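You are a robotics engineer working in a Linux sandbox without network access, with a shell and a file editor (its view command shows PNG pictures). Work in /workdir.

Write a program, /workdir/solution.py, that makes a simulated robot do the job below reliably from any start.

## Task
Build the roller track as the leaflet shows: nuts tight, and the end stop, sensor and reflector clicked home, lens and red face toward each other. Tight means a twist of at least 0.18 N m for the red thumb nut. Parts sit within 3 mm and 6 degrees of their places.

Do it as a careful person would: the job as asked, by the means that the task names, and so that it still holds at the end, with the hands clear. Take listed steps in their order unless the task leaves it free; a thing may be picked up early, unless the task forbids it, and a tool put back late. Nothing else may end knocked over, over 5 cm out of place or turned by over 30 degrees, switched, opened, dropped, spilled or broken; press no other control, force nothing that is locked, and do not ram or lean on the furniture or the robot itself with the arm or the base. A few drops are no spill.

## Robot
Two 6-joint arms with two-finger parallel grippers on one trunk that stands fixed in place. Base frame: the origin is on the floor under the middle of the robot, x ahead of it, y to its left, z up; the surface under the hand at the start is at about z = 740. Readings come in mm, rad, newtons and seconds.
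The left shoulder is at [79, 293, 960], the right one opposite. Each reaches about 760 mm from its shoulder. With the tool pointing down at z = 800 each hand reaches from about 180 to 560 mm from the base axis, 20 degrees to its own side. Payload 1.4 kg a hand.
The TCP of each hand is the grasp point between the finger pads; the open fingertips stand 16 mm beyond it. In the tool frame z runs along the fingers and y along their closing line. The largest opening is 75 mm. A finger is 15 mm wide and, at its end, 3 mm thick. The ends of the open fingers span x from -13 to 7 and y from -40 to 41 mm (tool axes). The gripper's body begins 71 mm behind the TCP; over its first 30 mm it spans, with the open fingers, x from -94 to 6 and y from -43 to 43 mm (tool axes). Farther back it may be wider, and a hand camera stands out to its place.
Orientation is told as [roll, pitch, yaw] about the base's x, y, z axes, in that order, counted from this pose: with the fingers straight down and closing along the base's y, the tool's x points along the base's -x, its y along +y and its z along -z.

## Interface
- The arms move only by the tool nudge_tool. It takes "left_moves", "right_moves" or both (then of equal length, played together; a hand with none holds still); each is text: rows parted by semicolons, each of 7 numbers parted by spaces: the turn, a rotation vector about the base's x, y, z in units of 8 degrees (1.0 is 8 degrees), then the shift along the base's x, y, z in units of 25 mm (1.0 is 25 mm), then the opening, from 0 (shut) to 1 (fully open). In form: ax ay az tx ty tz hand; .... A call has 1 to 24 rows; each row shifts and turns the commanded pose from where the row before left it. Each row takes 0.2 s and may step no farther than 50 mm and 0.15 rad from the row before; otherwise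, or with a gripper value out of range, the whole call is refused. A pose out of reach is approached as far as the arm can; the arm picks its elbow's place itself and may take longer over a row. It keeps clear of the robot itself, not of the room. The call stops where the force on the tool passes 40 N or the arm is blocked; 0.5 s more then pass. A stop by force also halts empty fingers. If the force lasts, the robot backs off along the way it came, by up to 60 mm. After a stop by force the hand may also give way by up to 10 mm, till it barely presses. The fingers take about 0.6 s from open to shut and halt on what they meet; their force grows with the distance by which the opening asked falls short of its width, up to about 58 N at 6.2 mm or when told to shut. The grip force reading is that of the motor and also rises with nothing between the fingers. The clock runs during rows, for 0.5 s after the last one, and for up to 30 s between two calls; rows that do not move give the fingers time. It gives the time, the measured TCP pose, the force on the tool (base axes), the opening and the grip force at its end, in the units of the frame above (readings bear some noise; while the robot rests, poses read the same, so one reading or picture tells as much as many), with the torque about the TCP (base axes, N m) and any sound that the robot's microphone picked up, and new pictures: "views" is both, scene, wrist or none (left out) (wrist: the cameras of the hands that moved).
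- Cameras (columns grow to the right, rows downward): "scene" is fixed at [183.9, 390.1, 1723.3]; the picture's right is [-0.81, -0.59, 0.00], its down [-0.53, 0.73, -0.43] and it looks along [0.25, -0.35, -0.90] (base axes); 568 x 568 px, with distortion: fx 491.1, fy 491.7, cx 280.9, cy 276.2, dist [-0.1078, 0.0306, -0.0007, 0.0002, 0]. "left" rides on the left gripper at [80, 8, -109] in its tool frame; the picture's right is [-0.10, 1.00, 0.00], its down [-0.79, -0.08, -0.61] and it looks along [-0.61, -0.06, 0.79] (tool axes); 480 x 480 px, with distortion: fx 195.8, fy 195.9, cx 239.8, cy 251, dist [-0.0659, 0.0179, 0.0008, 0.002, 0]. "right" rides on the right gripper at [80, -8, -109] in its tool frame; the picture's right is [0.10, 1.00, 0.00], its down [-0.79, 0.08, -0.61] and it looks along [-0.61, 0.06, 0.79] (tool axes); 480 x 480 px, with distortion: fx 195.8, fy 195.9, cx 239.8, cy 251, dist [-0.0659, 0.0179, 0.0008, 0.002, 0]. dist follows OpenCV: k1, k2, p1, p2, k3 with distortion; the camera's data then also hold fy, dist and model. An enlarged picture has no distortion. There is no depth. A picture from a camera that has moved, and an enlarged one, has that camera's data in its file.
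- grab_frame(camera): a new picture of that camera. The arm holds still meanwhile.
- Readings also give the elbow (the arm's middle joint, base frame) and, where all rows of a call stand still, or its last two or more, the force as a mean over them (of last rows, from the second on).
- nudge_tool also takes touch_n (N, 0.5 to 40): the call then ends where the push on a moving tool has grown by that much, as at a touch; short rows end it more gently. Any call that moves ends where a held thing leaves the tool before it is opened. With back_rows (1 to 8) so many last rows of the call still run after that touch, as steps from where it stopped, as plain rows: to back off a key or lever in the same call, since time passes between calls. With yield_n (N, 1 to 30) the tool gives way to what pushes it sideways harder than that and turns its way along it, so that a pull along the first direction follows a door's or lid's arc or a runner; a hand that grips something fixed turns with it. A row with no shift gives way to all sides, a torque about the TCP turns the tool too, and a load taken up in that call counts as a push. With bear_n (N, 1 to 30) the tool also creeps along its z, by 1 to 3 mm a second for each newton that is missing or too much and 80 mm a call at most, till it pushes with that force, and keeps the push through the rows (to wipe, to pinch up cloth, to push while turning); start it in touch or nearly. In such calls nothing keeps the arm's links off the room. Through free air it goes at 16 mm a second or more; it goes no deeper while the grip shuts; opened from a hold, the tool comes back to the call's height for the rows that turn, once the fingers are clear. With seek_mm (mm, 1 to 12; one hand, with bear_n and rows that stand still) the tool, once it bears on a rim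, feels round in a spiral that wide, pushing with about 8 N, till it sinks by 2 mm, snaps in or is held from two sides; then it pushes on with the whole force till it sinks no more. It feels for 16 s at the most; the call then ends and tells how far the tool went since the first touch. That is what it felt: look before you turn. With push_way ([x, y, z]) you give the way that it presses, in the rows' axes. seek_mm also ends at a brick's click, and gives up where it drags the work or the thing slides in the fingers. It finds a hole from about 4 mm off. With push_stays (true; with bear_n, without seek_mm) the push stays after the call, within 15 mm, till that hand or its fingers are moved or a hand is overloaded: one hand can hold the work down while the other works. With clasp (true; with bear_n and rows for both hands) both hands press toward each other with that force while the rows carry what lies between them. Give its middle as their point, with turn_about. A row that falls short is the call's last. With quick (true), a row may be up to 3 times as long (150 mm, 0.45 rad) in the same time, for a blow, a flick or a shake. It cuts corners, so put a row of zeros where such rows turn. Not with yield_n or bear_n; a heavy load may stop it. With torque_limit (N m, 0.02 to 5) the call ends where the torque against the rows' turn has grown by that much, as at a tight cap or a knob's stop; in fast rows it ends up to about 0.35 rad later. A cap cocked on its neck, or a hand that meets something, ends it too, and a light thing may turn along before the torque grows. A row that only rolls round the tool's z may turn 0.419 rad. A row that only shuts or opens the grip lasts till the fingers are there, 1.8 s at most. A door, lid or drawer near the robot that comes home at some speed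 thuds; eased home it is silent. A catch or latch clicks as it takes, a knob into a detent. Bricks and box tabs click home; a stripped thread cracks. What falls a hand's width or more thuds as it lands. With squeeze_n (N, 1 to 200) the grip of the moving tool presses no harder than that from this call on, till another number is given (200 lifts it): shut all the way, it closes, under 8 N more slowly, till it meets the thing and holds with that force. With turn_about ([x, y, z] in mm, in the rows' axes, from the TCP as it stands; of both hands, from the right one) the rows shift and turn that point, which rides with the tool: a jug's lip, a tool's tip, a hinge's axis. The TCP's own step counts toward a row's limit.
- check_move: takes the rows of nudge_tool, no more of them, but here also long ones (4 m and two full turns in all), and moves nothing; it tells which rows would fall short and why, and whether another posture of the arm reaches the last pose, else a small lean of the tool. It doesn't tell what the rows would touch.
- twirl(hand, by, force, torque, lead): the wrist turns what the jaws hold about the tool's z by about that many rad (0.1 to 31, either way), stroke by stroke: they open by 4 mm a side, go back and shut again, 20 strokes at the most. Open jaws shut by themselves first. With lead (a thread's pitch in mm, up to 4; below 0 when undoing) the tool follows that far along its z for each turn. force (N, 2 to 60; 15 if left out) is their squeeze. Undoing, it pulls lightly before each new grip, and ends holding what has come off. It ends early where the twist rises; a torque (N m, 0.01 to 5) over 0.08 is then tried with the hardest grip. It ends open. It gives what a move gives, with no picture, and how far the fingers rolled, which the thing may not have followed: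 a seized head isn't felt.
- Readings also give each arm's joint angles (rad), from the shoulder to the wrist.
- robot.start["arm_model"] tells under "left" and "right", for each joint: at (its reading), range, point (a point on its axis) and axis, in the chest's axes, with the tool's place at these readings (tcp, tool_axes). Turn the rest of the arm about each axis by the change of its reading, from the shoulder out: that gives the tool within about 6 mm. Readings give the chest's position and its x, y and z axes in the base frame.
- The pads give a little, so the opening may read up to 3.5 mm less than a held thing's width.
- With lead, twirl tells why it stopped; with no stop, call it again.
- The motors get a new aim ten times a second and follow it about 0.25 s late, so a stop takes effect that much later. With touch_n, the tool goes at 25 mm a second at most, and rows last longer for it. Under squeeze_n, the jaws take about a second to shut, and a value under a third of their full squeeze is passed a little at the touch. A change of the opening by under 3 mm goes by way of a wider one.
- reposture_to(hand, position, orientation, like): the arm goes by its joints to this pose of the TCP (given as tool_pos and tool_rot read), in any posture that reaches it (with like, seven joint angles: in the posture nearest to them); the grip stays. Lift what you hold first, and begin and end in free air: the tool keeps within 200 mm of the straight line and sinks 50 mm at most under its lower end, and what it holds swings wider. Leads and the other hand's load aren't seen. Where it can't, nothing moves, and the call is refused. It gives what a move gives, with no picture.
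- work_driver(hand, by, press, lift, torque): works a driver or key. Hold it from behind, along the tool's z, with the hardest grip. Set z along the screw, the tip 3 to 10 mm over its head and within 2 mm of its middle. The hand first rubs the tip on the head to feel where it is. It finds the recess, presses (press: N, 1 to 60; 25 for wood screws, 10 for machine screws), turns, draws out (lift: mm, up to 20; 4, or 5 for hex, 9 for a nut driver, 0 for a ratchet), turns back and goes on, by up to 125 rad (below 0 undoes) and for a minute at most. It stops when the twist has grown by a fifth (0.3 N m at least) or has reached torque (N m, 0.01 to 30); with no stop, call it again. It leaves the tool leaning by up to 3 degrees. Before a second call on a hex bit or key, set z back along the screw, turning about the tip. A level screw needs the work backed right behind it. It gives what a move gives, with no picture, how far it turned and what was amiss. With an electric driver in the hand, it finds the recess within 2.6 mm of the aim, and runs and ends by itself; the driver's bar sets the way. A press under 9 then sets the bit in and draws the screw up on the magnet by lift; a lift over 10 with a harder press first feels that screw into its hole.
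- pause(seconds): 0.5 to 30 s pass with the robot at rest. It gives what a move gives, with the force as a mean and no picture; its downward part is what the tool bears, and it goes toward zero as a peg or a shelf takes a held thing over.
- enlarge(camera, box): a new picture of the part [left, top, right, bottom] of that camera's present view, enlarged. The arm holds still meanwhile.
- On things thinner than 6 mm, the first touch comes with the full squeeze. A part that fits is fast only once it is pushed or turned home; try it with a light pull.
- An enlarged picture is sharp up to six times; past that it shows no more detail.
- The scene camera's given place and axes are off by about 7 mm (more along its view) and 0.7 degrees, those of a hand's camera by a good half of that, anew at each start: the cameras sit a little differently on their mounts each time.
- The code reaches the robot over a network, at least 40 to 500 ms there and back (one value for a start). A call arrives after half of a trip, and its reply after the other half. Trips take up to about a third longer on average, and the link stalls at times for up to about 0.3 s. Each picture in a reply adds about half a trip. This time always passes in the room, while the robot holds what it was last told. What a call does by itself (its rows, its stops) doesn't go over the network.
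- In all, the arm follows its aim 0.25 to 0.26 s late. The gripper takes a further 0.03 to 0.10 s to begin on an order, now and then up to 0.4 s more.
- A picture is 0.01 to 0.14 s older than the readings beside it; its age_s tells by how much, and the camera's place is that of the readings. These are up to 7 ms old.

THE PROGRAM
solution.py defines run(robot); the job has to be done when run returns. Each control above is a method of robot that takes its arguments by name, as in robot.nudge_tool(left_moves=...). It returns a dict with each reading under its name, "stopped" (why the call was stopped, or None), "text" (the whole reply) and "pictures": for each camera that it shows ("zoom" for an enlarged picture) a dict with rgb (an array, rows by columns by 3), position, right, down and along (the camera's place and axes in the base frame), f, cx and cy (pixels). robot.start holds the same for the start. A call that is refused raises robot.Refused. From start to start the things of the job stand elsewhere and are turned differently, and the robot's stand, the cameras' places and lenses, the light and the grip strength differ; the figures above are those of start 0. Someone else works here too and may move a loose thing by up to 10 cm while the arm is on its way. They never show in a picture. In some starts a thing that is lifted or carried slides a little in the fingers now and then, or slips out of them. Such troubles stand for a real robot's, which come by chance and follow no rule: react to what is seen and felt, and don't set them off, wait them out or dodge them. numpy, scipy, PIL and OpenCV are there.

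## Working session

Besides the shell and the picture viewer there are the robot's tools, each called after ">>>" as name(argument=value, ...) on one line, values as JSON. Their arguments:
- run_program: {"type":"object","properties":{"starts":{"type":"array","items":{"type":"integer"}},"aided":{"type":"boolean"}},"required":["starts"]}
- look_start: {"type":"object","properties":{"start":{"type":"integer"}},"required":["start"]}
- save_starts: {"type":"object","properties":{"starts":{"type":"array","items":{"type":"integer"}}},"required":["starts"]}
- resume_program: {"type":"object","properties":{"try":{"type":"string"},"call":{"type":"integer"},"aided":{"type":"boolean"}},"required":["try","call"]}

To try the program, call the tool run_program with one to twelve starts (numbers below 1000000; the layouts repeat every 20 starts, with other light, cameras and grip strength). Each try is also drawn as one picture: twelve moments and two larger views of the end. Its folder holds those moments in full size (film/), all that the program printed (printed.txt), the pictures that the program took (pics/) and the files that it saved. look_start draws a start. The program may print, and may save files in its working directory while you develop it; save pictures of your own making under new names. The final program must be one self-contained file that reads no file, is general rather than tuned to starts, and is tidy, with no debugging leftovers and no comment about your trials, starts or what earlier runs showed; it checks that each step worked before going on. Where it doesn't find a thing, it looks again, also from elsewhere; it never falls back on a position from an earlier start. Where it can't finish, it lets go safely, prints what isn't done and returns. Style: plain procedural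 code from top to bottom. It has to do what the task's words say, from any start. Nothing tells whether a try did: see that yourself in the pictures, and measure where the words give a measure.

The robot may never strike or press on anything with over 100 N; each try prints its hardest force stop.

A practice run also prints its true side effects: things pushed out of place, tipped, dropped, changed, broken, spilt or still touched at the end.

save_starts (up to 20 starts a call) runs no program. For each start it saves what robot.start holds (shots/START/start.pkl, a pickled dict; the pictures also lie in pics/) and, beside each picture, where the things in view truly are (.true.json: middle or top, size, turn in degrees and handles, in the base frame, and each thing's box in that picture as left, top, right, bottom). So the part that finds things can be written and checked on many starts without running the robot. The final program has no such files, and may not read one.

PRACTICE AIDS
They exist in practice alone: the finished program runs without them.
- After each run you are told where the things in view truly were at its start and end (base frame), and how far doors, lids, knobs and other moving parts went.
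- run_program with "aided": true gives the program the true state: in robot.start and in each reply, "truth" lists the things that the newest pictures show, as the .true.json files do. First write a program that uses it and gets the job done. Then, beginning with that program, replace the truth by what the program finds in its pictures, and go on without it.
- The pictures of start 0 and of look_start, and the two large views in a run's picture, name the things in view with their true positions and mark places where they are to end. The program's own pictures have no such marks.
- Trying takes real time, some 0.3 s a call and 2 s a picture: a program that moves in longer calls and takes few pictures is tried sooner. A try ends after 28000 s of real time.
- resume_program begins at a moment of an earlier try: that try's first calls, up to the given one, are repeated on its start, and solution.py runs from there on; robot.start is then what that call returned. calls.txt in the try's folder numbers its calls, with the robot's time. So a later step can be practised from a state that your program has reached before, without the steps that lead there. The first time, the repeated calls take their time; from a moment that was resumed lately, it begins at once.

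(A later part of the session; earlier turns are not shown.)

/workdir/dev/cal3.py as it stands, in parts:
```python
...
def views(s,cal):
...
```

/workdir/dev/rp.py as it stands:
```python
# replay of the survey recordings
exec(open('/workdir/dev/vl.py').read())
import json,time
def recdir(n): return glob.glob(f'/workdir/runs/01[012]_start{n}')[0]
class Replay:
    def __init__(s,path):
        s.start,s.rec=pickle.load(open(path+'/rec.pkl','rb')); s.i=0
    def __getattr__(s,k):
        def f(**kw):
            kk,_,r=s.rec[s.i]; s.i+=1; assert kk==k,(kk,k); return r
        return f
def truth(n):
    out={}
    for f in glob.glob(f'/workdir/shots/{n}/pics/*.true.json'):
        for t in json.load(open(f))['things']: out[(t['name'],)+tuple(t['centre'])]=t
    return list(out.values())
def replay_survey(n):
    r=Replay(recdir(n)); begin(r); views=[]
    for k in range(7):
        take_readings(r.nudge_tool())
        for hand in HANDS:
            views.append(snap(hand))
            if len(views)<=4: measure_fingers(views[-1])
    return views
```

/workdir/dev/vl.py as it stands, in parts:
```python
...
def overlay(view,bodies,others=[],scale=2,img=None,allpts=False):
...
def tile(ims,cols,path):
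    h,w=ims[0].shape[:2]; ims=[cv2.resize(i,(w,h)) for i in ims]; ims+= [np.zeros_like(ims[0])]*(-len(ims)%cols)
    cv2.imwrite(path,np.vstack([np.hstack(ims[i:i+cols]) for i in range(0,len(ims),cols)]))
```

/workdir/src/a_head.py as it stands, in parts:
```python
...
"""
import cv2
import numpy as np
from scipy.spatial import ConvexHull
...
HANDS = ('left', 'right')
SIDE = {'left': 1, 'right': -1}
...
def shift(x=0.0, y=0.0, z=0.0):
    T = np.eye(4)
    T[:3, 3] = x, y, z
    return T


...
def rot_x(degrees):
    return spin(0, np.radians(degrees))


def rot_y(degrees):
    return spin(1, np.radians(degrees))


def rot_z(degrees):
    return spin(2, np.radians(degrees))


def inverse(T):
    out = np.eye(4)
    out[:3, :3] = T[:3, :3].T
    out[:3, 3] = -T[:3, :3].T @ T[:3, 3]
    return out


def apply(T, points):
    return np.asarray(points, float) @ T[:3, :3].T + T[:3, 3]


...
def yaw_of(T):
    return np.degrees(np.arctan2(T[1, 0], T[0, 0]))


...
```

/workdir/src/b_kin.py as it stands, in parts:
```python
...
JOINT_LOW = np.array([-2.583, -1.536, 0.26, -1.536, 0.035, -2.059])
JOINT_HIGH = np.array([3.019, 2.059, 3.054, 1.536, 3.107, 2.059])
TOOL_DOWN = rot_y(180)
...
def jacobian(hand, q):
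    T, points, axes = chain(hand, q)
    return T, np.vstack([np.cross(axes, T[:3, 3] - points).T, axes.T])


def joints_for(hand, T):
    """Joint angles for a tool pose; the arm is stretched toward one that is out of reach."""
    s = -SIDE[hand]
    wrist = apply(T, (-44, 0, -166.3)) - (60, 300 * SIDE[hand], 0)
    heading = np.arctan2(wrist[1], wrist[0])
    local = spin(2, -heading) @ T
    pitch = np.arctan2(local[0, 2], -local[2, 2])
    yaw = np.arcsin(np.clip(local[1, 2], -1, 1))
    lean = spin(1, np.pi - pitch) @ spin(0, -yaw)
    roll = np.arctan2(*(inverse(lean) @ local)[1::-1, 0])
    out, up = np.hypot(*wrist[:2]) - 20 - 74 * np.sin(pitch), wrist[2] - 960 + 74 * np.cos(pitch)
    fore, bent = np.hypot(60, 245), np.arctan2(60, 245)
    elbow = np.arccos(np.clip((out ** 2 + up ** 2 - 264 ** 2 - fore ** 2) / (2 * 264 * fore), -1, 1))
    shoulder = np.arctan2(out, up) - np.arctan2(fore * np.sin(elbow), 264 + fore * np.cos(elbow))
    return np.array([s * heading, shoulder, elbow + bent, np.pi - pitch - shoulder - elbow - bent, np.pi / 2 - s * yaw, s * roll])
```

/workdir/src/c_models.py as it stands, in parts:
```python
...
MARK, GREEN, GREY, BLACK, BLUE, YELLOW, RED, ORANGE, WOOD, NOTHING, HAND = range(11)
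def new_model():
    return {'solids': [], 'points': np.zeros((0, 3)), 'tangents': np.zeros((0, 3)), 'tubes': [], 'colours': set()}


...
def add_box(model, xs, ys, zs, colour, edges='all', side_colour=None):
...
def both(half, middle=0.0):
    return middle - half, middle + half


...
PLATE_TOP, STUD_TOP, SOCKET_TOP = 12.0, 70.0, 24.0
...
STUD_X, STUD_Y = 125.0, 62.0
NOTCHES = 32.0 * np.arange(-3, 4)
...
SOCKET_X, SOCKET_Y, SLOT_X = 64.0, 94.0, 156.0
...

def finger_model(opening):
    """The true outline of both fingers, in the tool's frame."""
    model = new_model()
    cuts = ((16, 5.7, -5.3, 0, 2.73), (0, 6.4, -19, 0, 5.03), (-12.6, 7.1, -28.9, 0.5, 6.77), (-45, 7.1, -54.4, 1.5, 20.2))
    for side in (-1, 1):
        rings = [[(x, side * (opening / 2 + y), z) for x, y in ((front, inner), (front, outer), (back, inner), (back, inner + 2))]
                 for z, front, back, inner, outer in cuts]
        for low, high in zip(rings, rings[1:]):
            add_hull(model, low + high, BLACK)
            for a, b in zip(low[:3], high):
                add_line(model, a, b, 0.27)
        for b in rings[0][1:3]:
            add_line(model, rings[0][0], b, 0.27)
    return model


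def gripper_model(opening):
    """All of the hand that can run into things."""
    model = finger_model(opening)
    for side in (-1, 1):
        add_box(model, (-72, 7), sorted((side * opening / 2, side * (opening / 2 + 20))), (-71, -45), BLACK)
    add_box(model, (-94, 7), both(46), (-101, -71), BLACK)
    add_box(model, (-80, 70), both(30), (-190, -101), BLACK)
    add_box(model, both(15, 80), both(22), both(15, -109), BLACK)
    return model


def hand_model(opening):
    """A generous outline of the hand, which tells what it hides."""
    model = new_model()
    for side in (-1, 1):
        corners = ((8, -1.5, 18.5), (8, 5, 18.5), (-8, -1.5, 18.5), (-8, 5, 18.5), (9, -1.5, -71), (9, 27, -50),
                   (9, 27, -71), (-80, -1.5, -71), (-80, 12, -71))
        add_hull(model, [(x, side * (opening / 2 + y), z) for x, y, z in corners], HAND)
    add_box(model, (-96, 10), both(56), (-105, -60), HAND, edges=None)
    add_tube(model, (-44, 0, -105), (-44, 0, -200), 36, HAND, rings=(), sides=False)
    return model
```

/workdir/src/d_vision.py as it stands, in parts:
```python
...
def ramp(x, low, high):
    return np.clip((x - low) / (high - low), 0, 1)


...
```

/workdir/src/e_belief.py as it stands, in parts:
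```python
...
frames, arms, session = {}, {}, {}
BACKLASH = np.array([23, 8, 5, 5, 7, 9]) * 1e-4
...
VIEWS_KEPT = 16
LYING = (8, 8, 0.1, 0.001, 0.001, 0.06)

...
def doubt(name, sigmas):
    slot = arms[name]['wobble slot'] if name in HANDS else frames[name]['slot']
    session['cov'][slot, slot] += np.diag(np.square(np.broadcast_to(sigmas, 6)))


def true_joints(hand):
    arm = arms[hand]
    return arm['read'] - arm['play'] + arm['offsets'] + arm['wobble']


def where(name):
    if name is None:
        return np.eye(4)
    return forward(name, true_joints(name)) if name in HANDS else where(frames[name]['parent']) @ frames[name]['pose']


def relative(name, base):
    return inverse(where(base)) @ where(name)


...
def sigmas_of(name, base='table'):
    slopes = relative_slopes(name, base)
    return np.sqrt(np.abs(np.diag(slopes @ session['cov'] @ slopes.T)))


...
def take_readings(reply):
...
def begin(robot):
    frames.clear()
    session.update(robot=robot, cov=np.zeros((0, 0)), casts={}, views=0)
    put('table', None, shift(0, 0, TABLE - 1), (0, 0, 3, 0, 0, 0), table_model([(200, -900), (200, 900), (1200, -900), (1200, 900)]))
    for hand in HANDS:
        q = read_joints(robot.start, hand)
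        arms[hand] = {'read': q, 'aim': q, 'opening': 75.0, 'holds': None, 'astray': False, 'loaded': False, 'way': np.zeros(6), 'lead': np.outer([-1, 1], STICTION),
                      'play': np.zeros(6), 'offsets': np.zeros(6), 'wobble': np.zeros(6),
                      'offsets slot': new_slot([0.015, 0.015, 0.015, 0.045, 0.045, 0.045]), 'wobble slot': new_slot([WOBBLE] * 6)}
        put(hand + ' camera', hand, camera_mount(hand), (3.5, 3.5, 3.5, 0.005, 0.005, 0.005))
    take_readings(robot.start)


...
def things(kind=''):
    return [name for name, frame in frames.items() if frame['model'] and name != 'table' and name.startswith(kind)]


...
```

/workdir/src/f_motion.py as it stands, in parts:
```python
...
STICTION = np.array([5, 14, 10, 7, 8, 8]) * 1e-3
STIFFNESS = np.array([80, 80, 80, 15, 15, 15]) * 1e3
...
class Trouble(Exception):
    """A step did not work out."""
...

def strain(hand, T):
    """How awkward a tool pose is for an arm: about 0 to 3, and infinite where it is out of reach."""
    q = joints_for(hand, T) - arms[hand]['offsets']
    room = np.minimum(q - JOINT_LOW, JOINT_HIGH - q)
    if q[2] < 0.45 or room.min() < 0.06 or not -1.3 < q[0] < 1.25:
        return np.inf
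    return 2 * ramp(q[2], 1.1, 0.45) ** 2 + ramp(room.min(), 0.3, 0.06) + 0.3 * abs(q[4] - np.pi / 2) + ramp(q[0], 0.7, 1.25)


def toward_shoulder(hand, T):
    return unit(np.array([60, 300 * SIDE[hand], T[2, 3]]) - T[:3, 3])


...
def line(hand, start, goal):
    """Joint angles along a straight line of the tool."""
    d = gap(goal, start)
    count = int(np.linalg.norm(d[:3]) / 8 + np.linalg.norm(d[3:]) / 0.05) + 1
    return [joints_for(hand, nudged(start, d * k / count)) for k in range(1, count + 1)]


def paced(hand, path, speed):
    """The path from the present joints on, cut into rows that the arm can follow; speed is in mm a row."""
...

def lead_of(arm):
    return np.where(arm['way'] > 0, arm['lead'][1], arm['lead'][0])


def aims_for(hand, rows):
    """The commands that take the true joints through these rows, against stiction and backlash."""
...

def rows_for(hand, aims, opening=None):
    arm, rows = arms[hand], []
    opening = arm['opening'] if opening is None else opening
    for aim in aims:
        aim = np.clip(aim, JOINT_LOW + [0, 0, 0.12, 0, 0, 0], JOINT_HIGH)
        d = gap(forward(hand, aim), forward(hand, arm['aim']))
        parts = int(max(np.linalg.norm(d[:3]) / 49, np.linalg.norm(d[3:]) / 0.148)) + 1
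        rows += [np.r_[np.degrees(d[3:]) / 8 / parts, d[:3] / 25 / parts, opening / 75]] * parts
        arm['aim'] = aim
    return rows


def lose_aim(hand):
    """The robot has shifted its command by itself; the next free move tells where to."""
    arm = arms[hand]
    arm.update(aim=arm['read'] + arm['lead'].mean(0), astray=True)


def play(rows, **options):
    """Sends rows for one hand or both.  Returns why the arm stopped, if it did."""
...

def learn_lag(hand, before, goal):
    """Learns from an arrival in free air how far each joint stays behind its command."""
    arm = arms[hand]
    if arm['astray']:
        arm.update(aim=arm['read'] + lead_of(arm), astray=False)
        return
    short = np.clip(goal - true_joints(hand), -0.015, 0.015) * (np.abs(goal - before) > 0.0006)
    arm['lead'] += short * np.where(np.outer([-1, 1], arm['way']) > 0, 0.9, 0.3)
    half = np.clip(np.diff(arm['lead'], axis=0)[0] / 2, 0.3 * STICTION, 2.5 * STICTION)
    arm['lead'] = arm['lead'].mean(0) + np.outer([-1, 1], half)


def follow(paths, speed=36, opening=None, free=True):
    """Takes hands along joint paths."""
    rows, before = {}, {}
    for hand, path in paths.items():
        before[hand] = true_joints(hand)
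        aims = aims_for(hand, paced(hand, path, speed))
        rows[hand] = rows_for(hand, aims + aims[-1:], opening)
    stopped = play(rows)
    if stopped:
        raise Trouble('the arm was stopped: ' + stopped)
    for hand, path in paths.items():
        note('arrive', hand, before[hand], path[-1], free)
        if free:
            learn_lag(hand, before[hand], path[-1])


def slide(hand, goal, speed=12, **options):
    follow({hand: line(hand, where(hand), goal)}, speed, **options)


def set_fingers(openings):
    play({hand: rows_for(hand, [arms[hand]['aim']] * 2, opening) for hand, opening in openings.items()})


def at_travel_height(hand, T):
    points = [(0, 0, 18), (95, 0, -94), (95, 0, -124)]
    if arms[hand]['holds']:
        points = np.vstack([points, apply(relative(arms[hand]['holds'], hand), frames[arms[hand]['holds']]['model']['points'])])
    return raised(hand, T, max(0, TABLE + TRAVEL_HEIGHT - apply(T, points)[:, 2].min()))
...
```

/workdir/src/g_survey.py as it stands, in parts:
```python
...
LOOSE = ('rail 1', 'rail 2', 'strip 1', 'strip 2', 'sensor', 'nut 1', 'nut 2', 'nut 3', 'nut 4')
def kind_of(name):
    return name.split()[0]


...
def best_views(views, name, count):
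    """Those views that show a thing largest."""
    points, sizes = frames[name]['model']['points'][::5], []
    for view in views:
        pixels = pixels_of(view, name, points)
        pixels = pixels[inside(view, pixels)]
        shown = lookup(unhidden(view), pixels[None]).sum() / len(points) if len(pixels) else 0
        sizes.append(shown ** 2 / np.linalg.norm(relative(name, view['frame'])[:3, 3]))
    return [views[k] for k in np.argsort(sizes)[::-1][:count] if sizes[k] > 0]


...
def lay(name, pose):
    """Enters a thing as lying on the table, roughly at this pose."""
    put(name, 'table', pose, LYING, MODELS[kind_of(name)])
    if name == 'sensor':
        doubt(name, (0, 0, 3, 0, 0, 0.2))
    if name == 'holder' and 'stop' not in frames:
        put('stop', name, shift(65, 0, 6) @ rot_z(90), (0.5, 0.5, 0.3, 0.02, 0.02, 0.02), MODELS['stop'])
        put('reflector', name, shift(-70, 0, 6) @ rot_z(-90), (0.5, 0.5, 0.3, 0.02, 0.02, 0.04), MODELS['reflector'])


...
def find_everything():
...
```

```bash
cd /workdir && cat > dev/t27.py <<'EOF'
exec(open('/workdir/dev/rp.py').read())
def follow(*a,**k): take_readings(session['robot'].nudge_tool())
maps=[];VS=[]
def note(kind,*a):
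    if kind=='fit' and 'strip' in a[1]: print('   ',a[0]['hand'],a[0]['frame'],a[1],'share %.2f n %d surprise %.1f'%(a[2]['share'],a[2]['count'],a[2]['surprise']),where(a[1])[:2,3],sigmas_of(a[1])[:2]); VS.append(a[0])
    if kind=='candidate' and 'strip' in a[0]: print('cand',a[0],'%.2f'%a[1],a[2][:2,3],round(yaw_of(a[2])),np.array(a[3]))
    if kind=='map' and 'strip' in a[0]: maps.append(cv2.resize(cv2.cvtColor((np.clip(a[1],0,1)*255).astype(np.uint8)[::-1,::-1][20:220,380:580],cv2.COLOR_GRAY2BGR),(720,720)))
begin(Replay(recdir(7))); find_everything()
for v in VS[6:8]: maps.append(overlay(v,[(frames[k]['model'],relative(k,v['frame'])) for k in ('strip 1','strip 2')],allpts=False))
tile(maps,2,'/workdir/tmp/a.png')
EOF
python3 dev/t27.py
```

```text
cand strip 1 0.63 [ 627.5 -475. ] 87 [0.77]
    right view 2 strip 1 share 0.65 n 49 surprise 0.2 [ 627.5 -475. ] [8. 8.]
    left view 7 strip 1 share 0.38 n 26 surprise 0.6 [ 627.33 -475.09] [1.49 1.73]
    right view 12 strip 1 share 0.96 n 49 surprise 0.4 [ 627.33 -475.09] [1.49 1.73]
    right view 8 strip 1 share 0.87 n 52 surprise 0.4 [ 627.7  -475.01] [1.39 1.56]
    right view 14 strip 1 share 1.00 n 41 surprise 0.5 [ 627.74 -474.99] [1.38 1.55]
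    left view 1 strip 1 share 0.52 n 29 surprise 0.3 [ 627.8 -475.1] [1.36 1.52]
cand strip 2 0.64 [ 670.  -482.5] 87 [0.7]
    left view 7 strip 2 share 0.88 n 16 surprise 1.6 [ 670.  -482.5] [8. 8.]
    right view 2 strip 2 share 0.49 n 45 surprise 24.7 [ 655.27 -481.89] [2.17 7.99]
    right view 8 strip 2 share 0.95 n 20 surprise 0.8 [ 655.27 -481.89] [2.17 7.99]
    left view 1 strip 2 share 0.94 n 16 surprise 0.1 [ 657.1  -475.89] [1.63 2.53]
    left view 13 strip 2 share 1.00 n 11 surprise 0.5 [ 656.68 -475.81] [1.51 2.52]
    right view 14 strip 2 share 0.82 n 17 surprise 1.0 [ 656.16 -475.57] [1.48 2.52]
```

View /workdir/tmp/a.png

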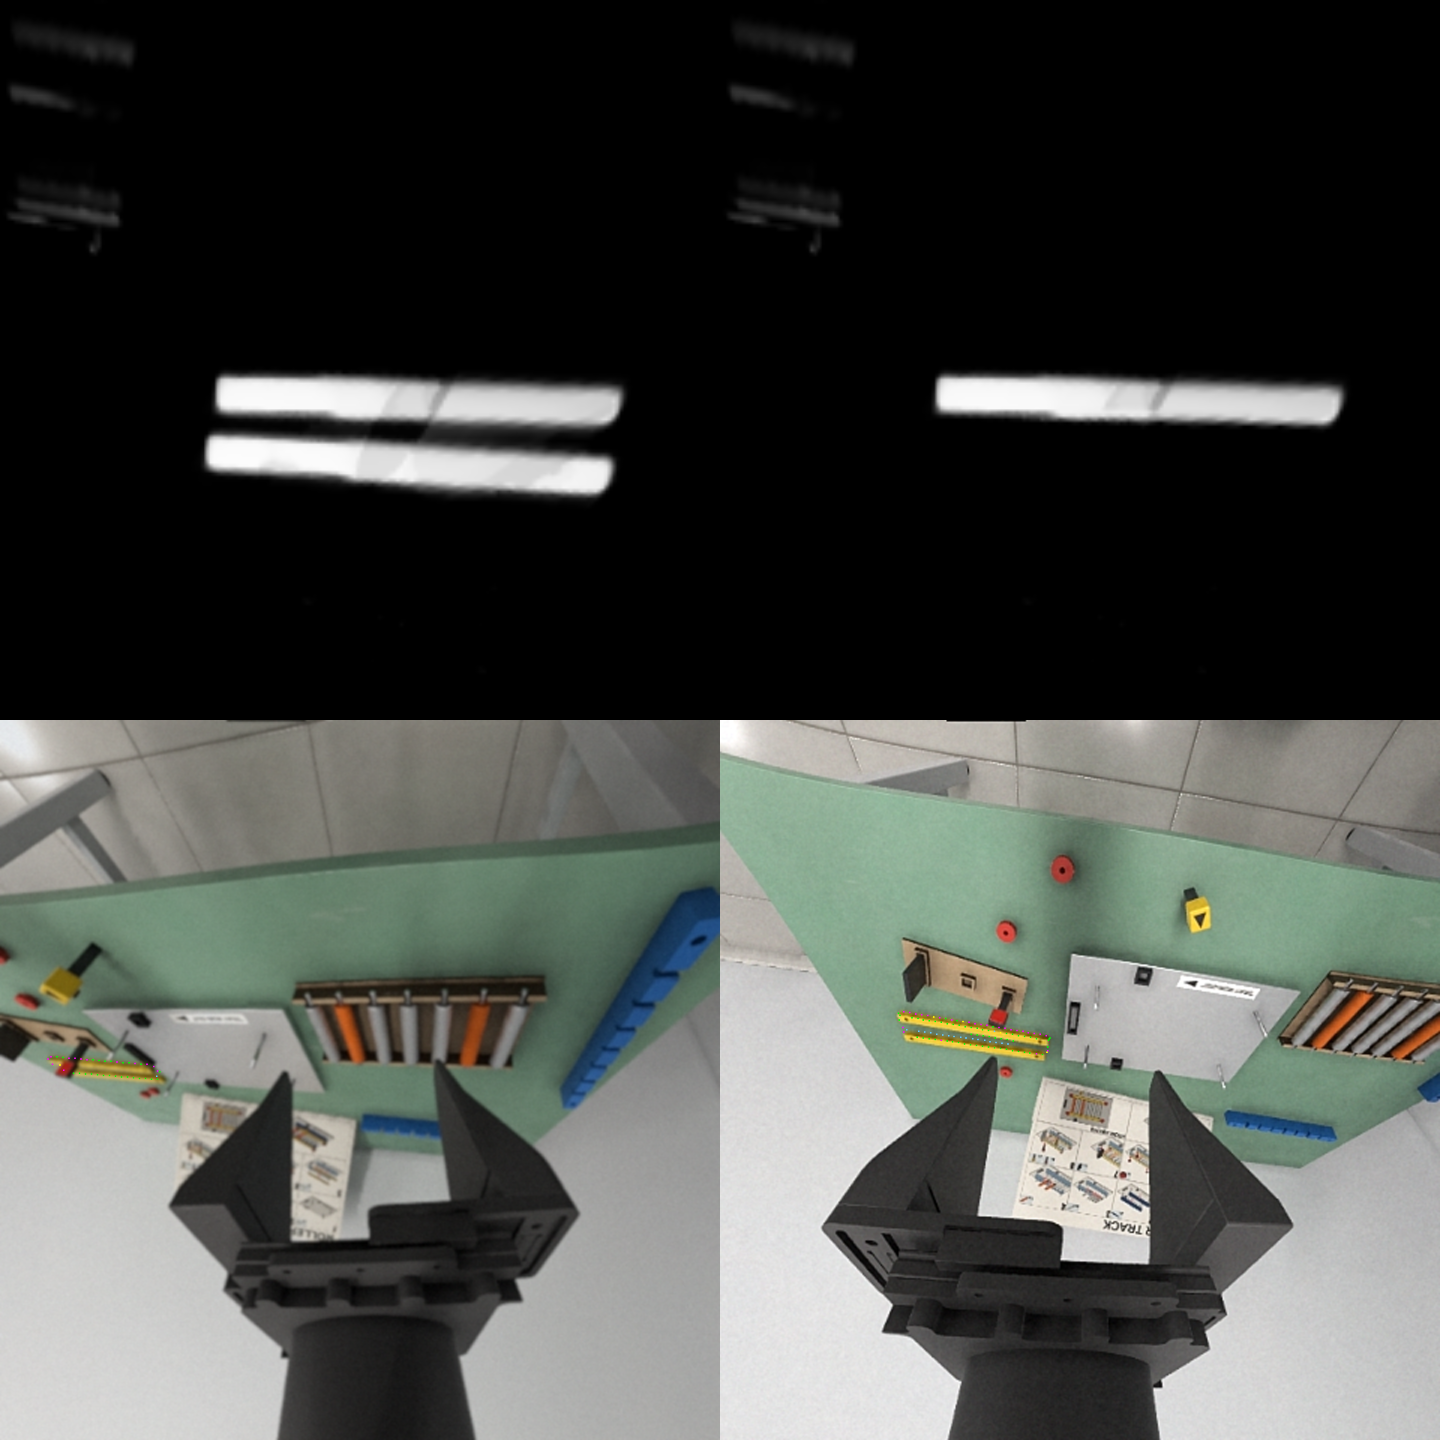

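```bash
cd /workdir && python3 - <<'EOF'
s=open('src/b_kin.py').read()
a=s.index('def joints_for')
s=s[:a]+'''def joints_for(hand, T):
    """Joint angles for a tool pose or a stack of them; the arm is stretched toward one out of reach."""
    s = -SIDE[hand]
    x, y, z, place = (T[..., :3, k] for k in range(4))
    wrist = place - 44 * x - 166.3 * z - (60, 300 * SIDE[hand], 960)
    heading = np.arctan2(wrist[..., 1], wrist[..., 0])
    cos, sin = np.cos(heading), np.sin(heading)
    pitch = np.arctan2(cos * z[..., 0] + sin * z[..., 1], -z[..., 2])
    yaw = np.arcsin(np.clip(cos * z[..., 1] - sin * z[..., 0], -1, 1))
    unrolled = -np.stack([np.cos(pitch) * cos, np.cos(pitch) * sin, np.sin(pitch)], -1)
    roll = np.arctan2(-(unrolled * y).sum(-1), (unrolled * x).sum(-1))
    out, up = np.hypot(wrist[..., 0], wrist[..., 1]) - 20 - 74 * np.sin(pitch), wrist[..., 2] + 74 * np.cos(pitch)
    fore, bent = np.hypot(60, 245), np.arctan2(60, 245)
    elbow = np.arccos(np.clip((out ** 2 + up ** 2 - 264 ** 2 - fore ** 2) / (2 * 264 * fore), -1, 1))
    shoulder = np.arctan2(out, up) - np.arctan2(fore * np.sin(elbow), 264 + fore * np.cos(elbow))
    return np.stack([s * heading, shoulder, elbow + bent, np.pi - pitch - shoulder - elbow - bent, np.pi / 2 - s * yaw, s * roll], -1)


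'''
open('src/b_kin.py','w').write(s)

s=open('src/g_survey.py').read()
s=s.replace('''        sizes.append(shown ** 2 / np.linalg.norm(relative(name, view['frame'])[:3, 3]))
    return [views[k] for k in np.argsort(sizes)[::-1][:count] if sizes[k] > 0]''','''        eye = where(view['frame'])[:3, 3] - where(name)[:3, 3]
        sizes.append(shown * eye[2] / (eye @ eye))
    return [views[k] for k in np.argsort(sizes)[::-1][:count] if sizes[k] > max(sizes) / count]''')
s=s.replace('''    if name == 'sensor':
        doubt''','''    if name == 'plate':
        doubt(name, (15, 15, 0, 0, 0, 0.06))
    if name == 'sensor':
        doubt''')
open('src/g_survey.py','w').write(s)

s=open('src/e_belief.py').read()
s=s.replace("LYING = (8, 8, 0.1, 0.001, 0.001, 0.06)","LYING = (4, 4, 0.1, 0.001, 0.001, 0.04)")
s=s.replace("'way': np.zeros(6), 'lead': np.outer([-1, 1], STICTION),","\n                      'way': np.zeros(6), 'sag': np.zeros(6), 'stick': STICTION, 'push': np.zeros(6),")
open('src/e_belief.py','w').write(s)

s=open('src/c_models.py').read()
for f in ('finger_model','hand_model'):
    s=s.replace(f'def {f}(opening):',f'@lru_cache(maxsize=32)\ndef {f}(opening):')
s=s.replace('''def gripper_model(opening):
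    """All of the hand that can run into things."""
    model = finger_model(opening)
''','''@lru_cache(maxsize=32)
def gripper_model(opening):
    """All of the hand that can run into things."""
    model = new_model()
    model.update(solids=list(finger_model(opening)['solids']), points=finger_model(opening)['points'])
''')
open('src/c_models.py','w').write(s)
s=open('src/a_head.py').read()
s=s.replace("import cv2\n","from functools import lru_cache\n\nimport cv2\n")
open('src/a_head.py','w').write(s)

s=open('src/f_motion.py').read()
a=s.index('def strain'); b=s.index('def toward_shoulder')
s=s[:a]+'''def strain(hand, T):
    """How awkward a tool pose (or each of a stack) is for an arm: about 0 to 3, infinite where out of reach."""
    q = joints_for(hand, T) - arms[hand]['offsets']
    base, elbow, yaw = q[..., 0], q[..., 2], q[..., 4]
    spare = np.minimum(q - JOINT_LOW, JOINT_HIGH - q)[..., [1, 3, 4, 5]].min(-1)
    cost = 2 * ramp(elbow, 1.1, 0.45) ** 2 + ramp(elbow, 2.2, 2.8) + ramp(spare, 0.3, 0.06) + 0.3 * np.abs(yaw - np.pi / 2)
    return np.where((elbow < 0.45) | (elbow > 2.8) | (spare < 0.06) | (np.abs(base) > 1.25), np.inf, cost + ramp(base, 0.7, 1.25))


'''+s[b:]
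a=s.index('def lead_of'); b=s.index('def rows_for')
s=s[:a]+'''def aims_for(hand, rows, push):
    """The commands that take the true joints through these rows, against stiction and backlash, and build up a push."""
    arm, aims = arms[hand], []
    moved_to, aim = true_joints(hand), arm['aim'] - arm['push']
    for k, q in enumerate(rows, 1):
        moving = np.abs(q - moved_to) > 0.0006
        arm['way'] = np.where(moving, np.sign(q - moved_to), 0 if arm['loaded'] else arm['way'])
        fresh = q - arm['offsets'] - arm['wobble'] + arm['sag'] + np.where(moving, arm['way'] * (arm['stick'] + BACKLASH), arm['play'])
        aim = np.where(moving | arm['loaded'], fresh, aim)
        moved_to, arm['loaded'] = np.where(moving, q, moved_to), False
        aims.append(aim + arm['push'] + (push - arm['push']) * k / len(rows))
    arm['push'] = push
    return aims


'''+s[b:]
s=s.replace("arm.update(aim=arm['read'] + arm['lead'].mean(0), astray=True)","arm.update(aim=arm['read'] + arm['sag'], push=np.zeros(6), astray=True)")
a=s.index('def learn_lag'); b=s.index('def set_fingers')
s=s[:a]+'''def learn_lag(hand, before, goal):
    """Learns from an arrival in free air how far each joint stays behind its command."""
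    arm = arms[hand]
    if arm['astray']:
        arm.update(aim=arm['read'] + arm['sag'] + arm['way'] * arm['stick'], astray=False)
        return
    short = np.clip(goal - true_joints(hand), -0.015, 0.015) * (np.abs(goal - before) > 0.0006)
    arm['sag'] = arm['sag'] + 0.6 * short
    arm['stick'] = np.clip(arm['stick'] + 0.3 * short * arm['way'], 0.3 * STICTION, 2.5 * STICTION)


def follow(paths, speed=36, opening=None, pushes=None):
    """Takes hands along joint paths.  Where they touch something, pushes gives what each joint is to lead by."""
    rows, before = {}, {}
    for hand, path in paths.items():
        before[hand] = true_joints(hand)
        aims = aims_for(hand, paced(hand, path, speed), pushes[hand] if pushes else np.zeros(6))
        rows[hand] = rows_for(hand, aims + aims[-1:], opening)
        arms[hand]['loaded'] = bool(pushes)
    stopped = play(rows)
    if stopped:
        raise Trouble('the arm was stopped: ' + stopped)
    for hand, path in paths.items():
        note('arrive', hand, before[hand], path[-1], pushes)
        if not pushes:
            learn_lag(hand, before[hand], path[-1])


def push_for(hand, force, point=None):
    """What the joints have to lead by for the tool to push with this force at a point."""
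    T, J = jacobian(hand, true_joints(hand))
    lever = np.zeros(3) if point is None else point - T[:3, 3]
    return J.T @ np.r_[force, np.cross(lever, force)] / STIFFNESS


def slide(hand, goal, speed=12, force=None, point=None):
    follow({hand: line(hand, where(hand), goal)}, speed, pushes=None if force is None else {hand: push_for(hand, force, point)})


def relax(hands):
    follow({hand: [true_joints(hand)] for hand in hands}, pushes={hand: np.zeros(6) for hand in hands})


'''+s[b:]
open('src/f_motion.py','w').write(s)
EOF
cat > src/h_plan.py <<'EOF'
# ---------------------------------------------------------------- planning grips and places

def clearance(model, points):
    """About the least distance from the points to a model; below zero inside it."""
    least = 1e3
    for solid in model['solids']:
        near = points[((points - solid['centre']) ** 2).sum(1) < (solid['reach'] + 45) ** 2]
        if len(near) and 'planes' in solid:
            least = min(least, (near @ solid['planes'][:, :3].T + solid['planes'][:, 3]).max(1).min())
        elif len(near):
            along = (near - solid['centre']) @ solid['axis']
            out = np.linalg.norm(near - solid['centre'] - along[:, None] * solid['axis'], axis=1)
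            least = min(least, np.maximum(np.abs(along) - solid['half'], out - solid['radius']).min())
    return least


def room(model, T, but=()):
    """How near a model at the pose T comes to each thing round it."""
    points, gaps = apply(T, model['points'][::4]), {}
    for name in things():
        if name not in but:
            pose, shape = where(name), frames[name]['model']
            theirs = apply(pose, shape['points'][::4])
            if np.all(theirs.min(0) < points.max(0) + 45) and np.all(theirs.max(0) > points.min(0) - 45):
                gaps[name] = min(clearance(shape, apply(inverse(pose), points)), clearance(model, apply(inverse(T), theirs)))
    return gaps


def hand_room(T, opening, but, lift=90):
    """How near the hand comes to each thing on its way down to the tool pose T."""
    model = gripper_model(opening)
    gaps = {'table': apply(T, model['points'])[:, 2].min() - where('table')[2, 3]}
    for height in np.arange(0, lift + 1, 30):
        for name, distance in room(model, shift(0, 0, height) @ T, but).items():
            gaps[name] = min(distance, gaps.get(name, 1e3))
    return gaps


def make_grip(point, turn, pitch, back, width, final=False, cost=0.0, lean=0, spare=6):
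    """A way to hold a thing at a point of it, which lies by back beyond the TCP."""
    pose = shift(*point) @ rot_z(turn) @ rot_x(lean) @ rot_y(-pitch) @ TOOL_DOWN @ shift(0, 0, -back)
    return {'pose': pose, 'width': width, 'opening': width + 2 * spare, 'final': final, 'cost': cost + (pitch / 50) ** 2}


def bar_grips(height, back):
    """Across a rail or strip; the final ones leave a hole in sight of the hand's camera."""
    grips = [make_grip((-30 * way, 0, height), 90 - 90 * way, 0, back, 16, True) for way in (1, -1)]
    return grips + [make_grip((x, 0, height), turn, pitch, back, 16, cost=0.5 + abs(x) / 40)
                    for x in (0, 30, -30, 60, -60) for turn in (0, 180) for pitch in (0, 15, 30, 40, 50)]


def rail_grips():
    """Rails that are too far to take across are fetched by a tooth, with the fingers in its notches."""
    return bar_grips(22, 6) + [make_grip((x, 0, 32), turn, pitch, 13, 25.8, cost=1 + abs(x) / 40, spare=1.3)
                               for x in NOTCHES[1:] - 16 for turn in (90, -90) for pitch in range(0, 66, 5)]


def strip_grips():
    return bar_grips(8, 12) + [make_grip((-30 * way, 0, 7), 90 - 90 * way, 0, 14.5, 16, True, (lean / 14) ** 2, lean, 4)
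                               for way in (1, -1) for lean in (-20, -15, -8, 8, 15, 20)]


def nut_grips():
    return [make_grip((0, 0, 9.5), turn, pitch, 11, 25.4, pitch == 0) for turn in range(0, 360, 15) for pitch in (0, 15, 30, 40, 47, 52)]


def roller_grips():
    return [make_grip((0, 0, 0), turn, pitch, 10, 18, True, spare=3.5) for turn in (0, 180) for pitch in (0, 10, 20, 30, 40)]


def post_grips(point, widths):
    """Round the head of a standing thing, whose widths across the four ways of closing are given."""
    return [make_grip(point, turn + skew, pitch, 6, width * (1 + abs(skew) / 90), pitch <= 30 and not skew, abs(skew) / 10, spare=7)
            for turn, width in widths.items() for pitch in (0, 10, 20, 30, 45, 55, 65, 72) for skew in (0, 15, -15, 30, -30)]


GRIPS = {'rail': rail_grips(), 'strip': strip_grips(), 'nut': nut_grips(), 'steel': roller_grips(), 'orange': roller_grips(),
         'sensor': post_grips((-1, 0, 66), {0: 19.2, 180: 19.2, 90: 23, -90: 23}),
         'reflector': post_grips((0.5, 0, 68), {0: 22.8, 180: 22.8, 90: 10.7, -90: 10.7}),
         'stop': post_grips((0, 0, 48), {0: 8, 180: 8})}


def hold_costs(hand, poses, grips, lift):
    """For each pose of a thing and each grip, how awkward it is to hold the thing there and to lift it."""
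    tools = np.array(poses)[:, None] @ np.array([grip['pose'] for grip in grips])
    return np.maximum(strain(hand, tools), strain(hand, shift(0, 0, lift) @ tools)) + [grip['cost'] / 2 for grip in grips]


def holdable(name, pose, grip, margin=0.5):
    return min(hand_room(pose @ grip['pose'], grip['opening'], [name]).values()) > margin


def holds(name, poses, lift, final, most):
    """The best ways to hold a thing at any of these poses, as (cost, hand, grip, pose)."""
    grips = [grip for grip in GRIPS[kind_of(name)] if grip['final'] or not final]
    options = []
    for hand in HANDS:
        costs = hold_costs(hand, poses, grips, lift)
        options += [(costs[:, k].min(), hand, grip, poses[costs[:, k].argmin()]) for k, grip in enumerate(grips)]
    found = []
    for option in sorted(options, key=lambda option: option[0]):
        if option[0] < np.inf and len(found) < most and holdable(name, option[3], option[2]):
            found.append(option)
    return found


def direct_plan(name, endings, pose=None):
    """The hand and grip that take a thing from where it lies straight to one of the endings, or None."""
    pose = where(name) if pose is None else pose
    costs = [2 * cost + hold_costs(hand, [pose], [grip], 25)[0, 0] for cost, hand, grip, _ in endings]
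    for k in np.argsort(costs):
        if costs[k] < np.inf and holdable(name, pose, endings[k][2]):
            return endings[k][1:3]
    return None


def on_the_table(model, pose, margin=20):
    points = apply(inverse(where('table')) @ pose, model['points'][::4]) * (1, 1, 0) - (0, 0, 15)
    planes = frames['table']['model']['solids'][0]['planes']
    return (points @ planes[:, :3].T + planes[:, 3])[:, np.abs(planes[:, 2]) < 0.5].max() < -margin


def spots(name):
    """Poses in which a thing might be set down."""
    level, turns = where('table')[2, 3], range(0, 360, 15)
    poses = [shift(x, y, level) @ rot_z(turn) for x in range(310, 620, 20) for y in range(-560, 561, 20) for turn in turns]
    if kind_of(name) == 'rail':
        poses += [where('plate') @ shift(-5, y, PLATE_TOP) @ rot_z(turn) for y in (0, 15, -15) for turn in (0, 180)]
    return np.array(poses)


def free_spot(name, pose, keep_out):
    """Whether a thing can lie at this pose, well clear of others and of the bodies in keep_out."""
    model = frames[name]['model']
    if any(clearance(shape, apply(inverse(T) @ pose, model['points'][::4])) < 30 for shape, T in keep_out):
        return False
    if pose[2, 3] > where('table')[2, 3] + 5:
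        return min(room(model, shift(0, 0, 20) @ pose, [name]).values(), default=1e3) > 12
    return on_the_table(model, pose) and min(room(model, pose, [name]).values(), default=1e3) > 22


def best_spot(name, beginnings, endings, keep_out=()):
    """The hand, grip and spot to set a thing down with one of the beginnings, so that one of the endings can take it up."""
    poses, firsts, seconds = spots(name), [], []
    for options, costs in ((beginnings, firsts), (endings, seconds)):
        costs += [cost + hold_costs(hand, poses, [grip], 25)[:, 0] for cost, hand, grip, _ in options]
    firsts, seconds = np.array(firsts), np.array(seconds)
    totals = firsts.min(0) + seconds.min(0) + np.linalg.norm(poses[:, :3, 3] - where(name)[:3, 3], axis=1) / 400
    tested = {}
    for k in np.argsort(totals)[:np.isfinite(totals).sum()]:
        key = (*poses[k, :3, 3], round(yaw_of(poses[k])) % 180 if kind_of(name) in ('rail', 'strip') else 0)
        if key not in tested:
            tested[key] = free_spot(name, poses[k], keep_out)
        _, hand, grip, _ = beginnings[firsts[:, k].argmin()]
        if tested[key] and holdable(name, poses[k], grip) and holdable(name, poses[k], endings[seconds[:, k].argmin()][2]):
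            return hand, grip, poses[k]
    return None


EOF
cat > dev/t28.py <<'EOF'
# offline dry run of the planner on the surveyed layouts
exec(open('/workdir/dev/rp.py').read())
def load(n):
    f,a,s=pickle.load(open(f'/workdir/tmp/state{n}.pkl','rb')); frames.clear(); frames.update(f); arms.update(a); session.update(s)
def setpose(name,T): frames[name].update(parent='table',pose=inverse(where('table'))@T)
def desc(hand,grip,T):
    G=T@grip['pose']; return f"{hand[0]} tilt{np.degrees(np.arccos(-G[2,2])):.0f} w{grip['width']:.0f} s{strain(hand,G):.1f}"
def dry(name,targets,lift):
    t=time.time(); endings=holds(name,targets,lift,True,30)
    if not endings: print('   ',name,'NO ENDING'); return
    msg=''
    for k in range(2):
        plan=direct_plan(name,endings)
        if plan:
            T=[e for e in endings if e[1]==plan[0] and e[2] is plan[1]][0][3]
            msg+=desc(*plan,where(name))+' -> '+desc(*plan,T); setpose(name,T); break
        begs=holds(name,[where(name)],20,False,8)
        if not begs: msg+='DRAG r=%.0f'%min(np.hypot(where(name)[0,3]-60,where(name)[1,3]-s) for s in both(300)); setpose(name,targets[0]); break
        sp=best_spot(name,begs,endings)
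        if not sp: msg+='NO SPOT'; setpose(name,targets[0]); break
        msg+=desc(sp[0],sp[1],where(name))+' park %s %.0f; '%(np.round(sp[2][:3,3]),yaw_of(sp[2])); setpose(name,sp[2])
    if 'park' in msg or msg[0] in 'DN' or V: print('   ',name,msg,'%.1fs'%(time.time()-t))
V=False
if __name__=='__main__':
  for n in map(int,sys.argv[1:]):
    load(n); P=where('plate')
    for dx in range(0,260,5):
        Q=shift(-dx,0,0)@P; studs=apply(Q,[(x,y,0) for x in both(STUD_X) for y in both(STUD_Y)])
        if max(min(np.hypot(p[0]-60,p[1]-s) for s in both(300)) for p in studs)<475: break
    sweep=new_model(); add_box(sweep,both(170),(-108-dx,108),(0,100),GREY)
    blk={k:round(v) for k,v in room(sweep,P,['plate']).items() if v<15}
    print(n,'plate to',np.round(Q[:2,3]),'dx',dx,blk)
    for name in blk:
        if name in LOOSE:
            t=time.time(); begs=holds(name,[where(name)],20,False,8)
            ends=[(0,h,g,None) for h in HANDS for g in GRIPS[kind_of(name)] if g['final']]
            sp=best_spot(name,begs,ends,[(sweep,P)]) if begs else None
            print('    clear',name,sp and (desc(sp[0],sp[1],where(name)),np.round(sp[2][:3,3])),'%.1fs'%(time.time()-t))
            if sp: setpose(name,sp[2])
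    setpose('plate',Q)
    near=lambda names:sorted(names,key=lambda k:min(np.hypot(where(k)[0,3]-60,where(k)[1,3]-s) for s in both(300)))
    for name,y in zip(near(things('rail')),(62,-62)): dry(name,[Q@shift(0,y,12)@rot_z(a) for a in (0,180)],65)
    for name,k in zip(things('steel')+things('orange'),(0,1,2,3,5,4,6)): dry(name,[Q@shift(NOTCHES[k],0,39.5)@rot_z(a) for a in (90,-90)],30)
    for name,y in zip(near(things('strip')),(62,-62)): dry(name,[Q@shift(0,y,46)@rot_z(a) for a in (0,180)],30)
    for name,(x,y) in zip(near(things('nut')),[(x,y) for x in both(125) for y in (62,-62)]): dry(name,[Q@shift(x,y,58)@rot_z(a) for a in range(0,360,15)],20)
    dry('stop',[Q@shift(SLOT_X,0,12)@rot_z(a) for a in (90,-90)],25)
    dry('sensor',[Q@shift(64,-94,12)@rot_z(90)],25); dry('reflector',[Q@shift(64,94,12)@rot_z(-90)],25)
EOF
(python3 dev/t23.py 0 1 2 3 4 5 6 7 8 9 > tmp/o1.txt 2>&1 &  python3 dev/t23.py 10 11 12 13 14 15 16 17 18 19 > tmp/o2.txt 2>&1; wait; cat tmp/o1.txt tmp/o2.txt | cut -c1-32 | paste - - - -); python3 dev/t28.py 0 3 7
```

```text
0 res 0.6 max 1.3 nut 3 tz 738.4	1 res 0.8 max 1.6 steel 5 tz 741	2 res 0.7 max 1.6 nut 3 tz 738.7	3 res 0.8 max 2.0 steel 2 tz 740
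4 res 0.6 max 1.7 steel 2 tz 742	5 res 1.1 max 2.3 steel 2 tz 741	6 res 0.8 max 1.7 steel 2 tz 742	7 res 1.4 max 2.5 nut 3 tz 740.0
8 res 0.9 max 1.6 strip 2 tz 740	9 res 1.1 max 1.9 steel 5 tz 741	10 res 0.9 max 1.9 steel 5 tz 73	11 res 1.1 max 2.0 nut 4 tz 737.
12 res 0.9 max 1.9 orange 1 tz 7	13 res 1.2 max 1.7 nut 1 tz 742.	14 res 0.7 max 1.3 stop tz 742.1	15 res 0.8 max 2.0 steel 2 tz 73
16 res 0.7 max 1.6 steel 2 tz 74	17 res 0.6 max 1.6 orange 1 tz 7	18 res 1.0 max 2.0 rail 2 tz 741	19 res 0.9 max 1.9 strip 1 tz 74
0 plate to [383. -91.] dx 140 {}
    rail 1 l tilt0 w16 s0.5 park [368. -85. 751.] -92; r tilt0 w16 s0.0 -> r tilt0 w16 s0.0 1.0s
    rail 2 l tilt40 w26 s0.1 park [550. 260. 738.] 90; l tilt0 w16 s0.0 -> l tilt0 w16 s0.5 0.5s
    nut 3 r tilt40 w25 s0.2 park [ 550. -280.  738.] 0; r tilt0 w25 s0.0 -> r tilt0 w25 s0.0 1.2s
    nut 4 r tilt47 w25 s0.7 park [ 550. -180.  738.] 30; r tilt0 w25 s0.0 -> r tilt0 w25 s0.0 2.2s
3 plate to [398.  75.] dx 190 {'nut 2': -15}
    clear nut 2 ('r tilt0 w25 s0.0', array([ 410., -140.,  740.])) 1.1s
    rail 1 l tilt30 w26 s0.0 park [570. 300. 740.] 90; l tilt0 w16 s0.3 -> l tilt0 w16 s0.0 3.5s
    rail 2 l tilt55 w26 s0.1 park [570. 280. 740.] 90; l tilt0 w16 s0.3 -> l tilt0 w16 s0.0 1.8s
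    strip 1 NO SPOT 1.6s
    strip 2 DRAG r=638 0.3s
    nut 4 NO SPOT 1.0s
    nut 2 r tilt0 w25 s0.0 park [ 370. -140.  740.] 180; l tilt0 w25 s1.7 -> l tilt0 w25 s0.0 1.1s
    sensor r tilt72 w23 s0.6 park [ 550. -340.  740.] 90; r tilt0 w19 s0.0 -> r tilt0 w19 s0.2 0.6s
7 plate to [ 371. -136.] dx 195 {'sensor': -50, 'nut 2': 6}
    clear sensor ('r tilt0 w23 s0.0', array([ 370., -380.,  740.])) 0.7s
    clear nut 2 ('r tilt0 w25 s0.0', array([ 350., -440.,  740.])) 1.0s
    rail 1 l tilt30 w16 s0.0 park [ 386. -131.  752.] -91; r tilt0 w16 s0.0 -> r tilt0 w16 s0.0 1.0s
    rail 2 DRAG r=740 0.1s
    strip 2 DRAG r=638 0.3s
    nut 3 DRAG r=687 0.3s
    nut 4 DRAG r=723 0.3s
```

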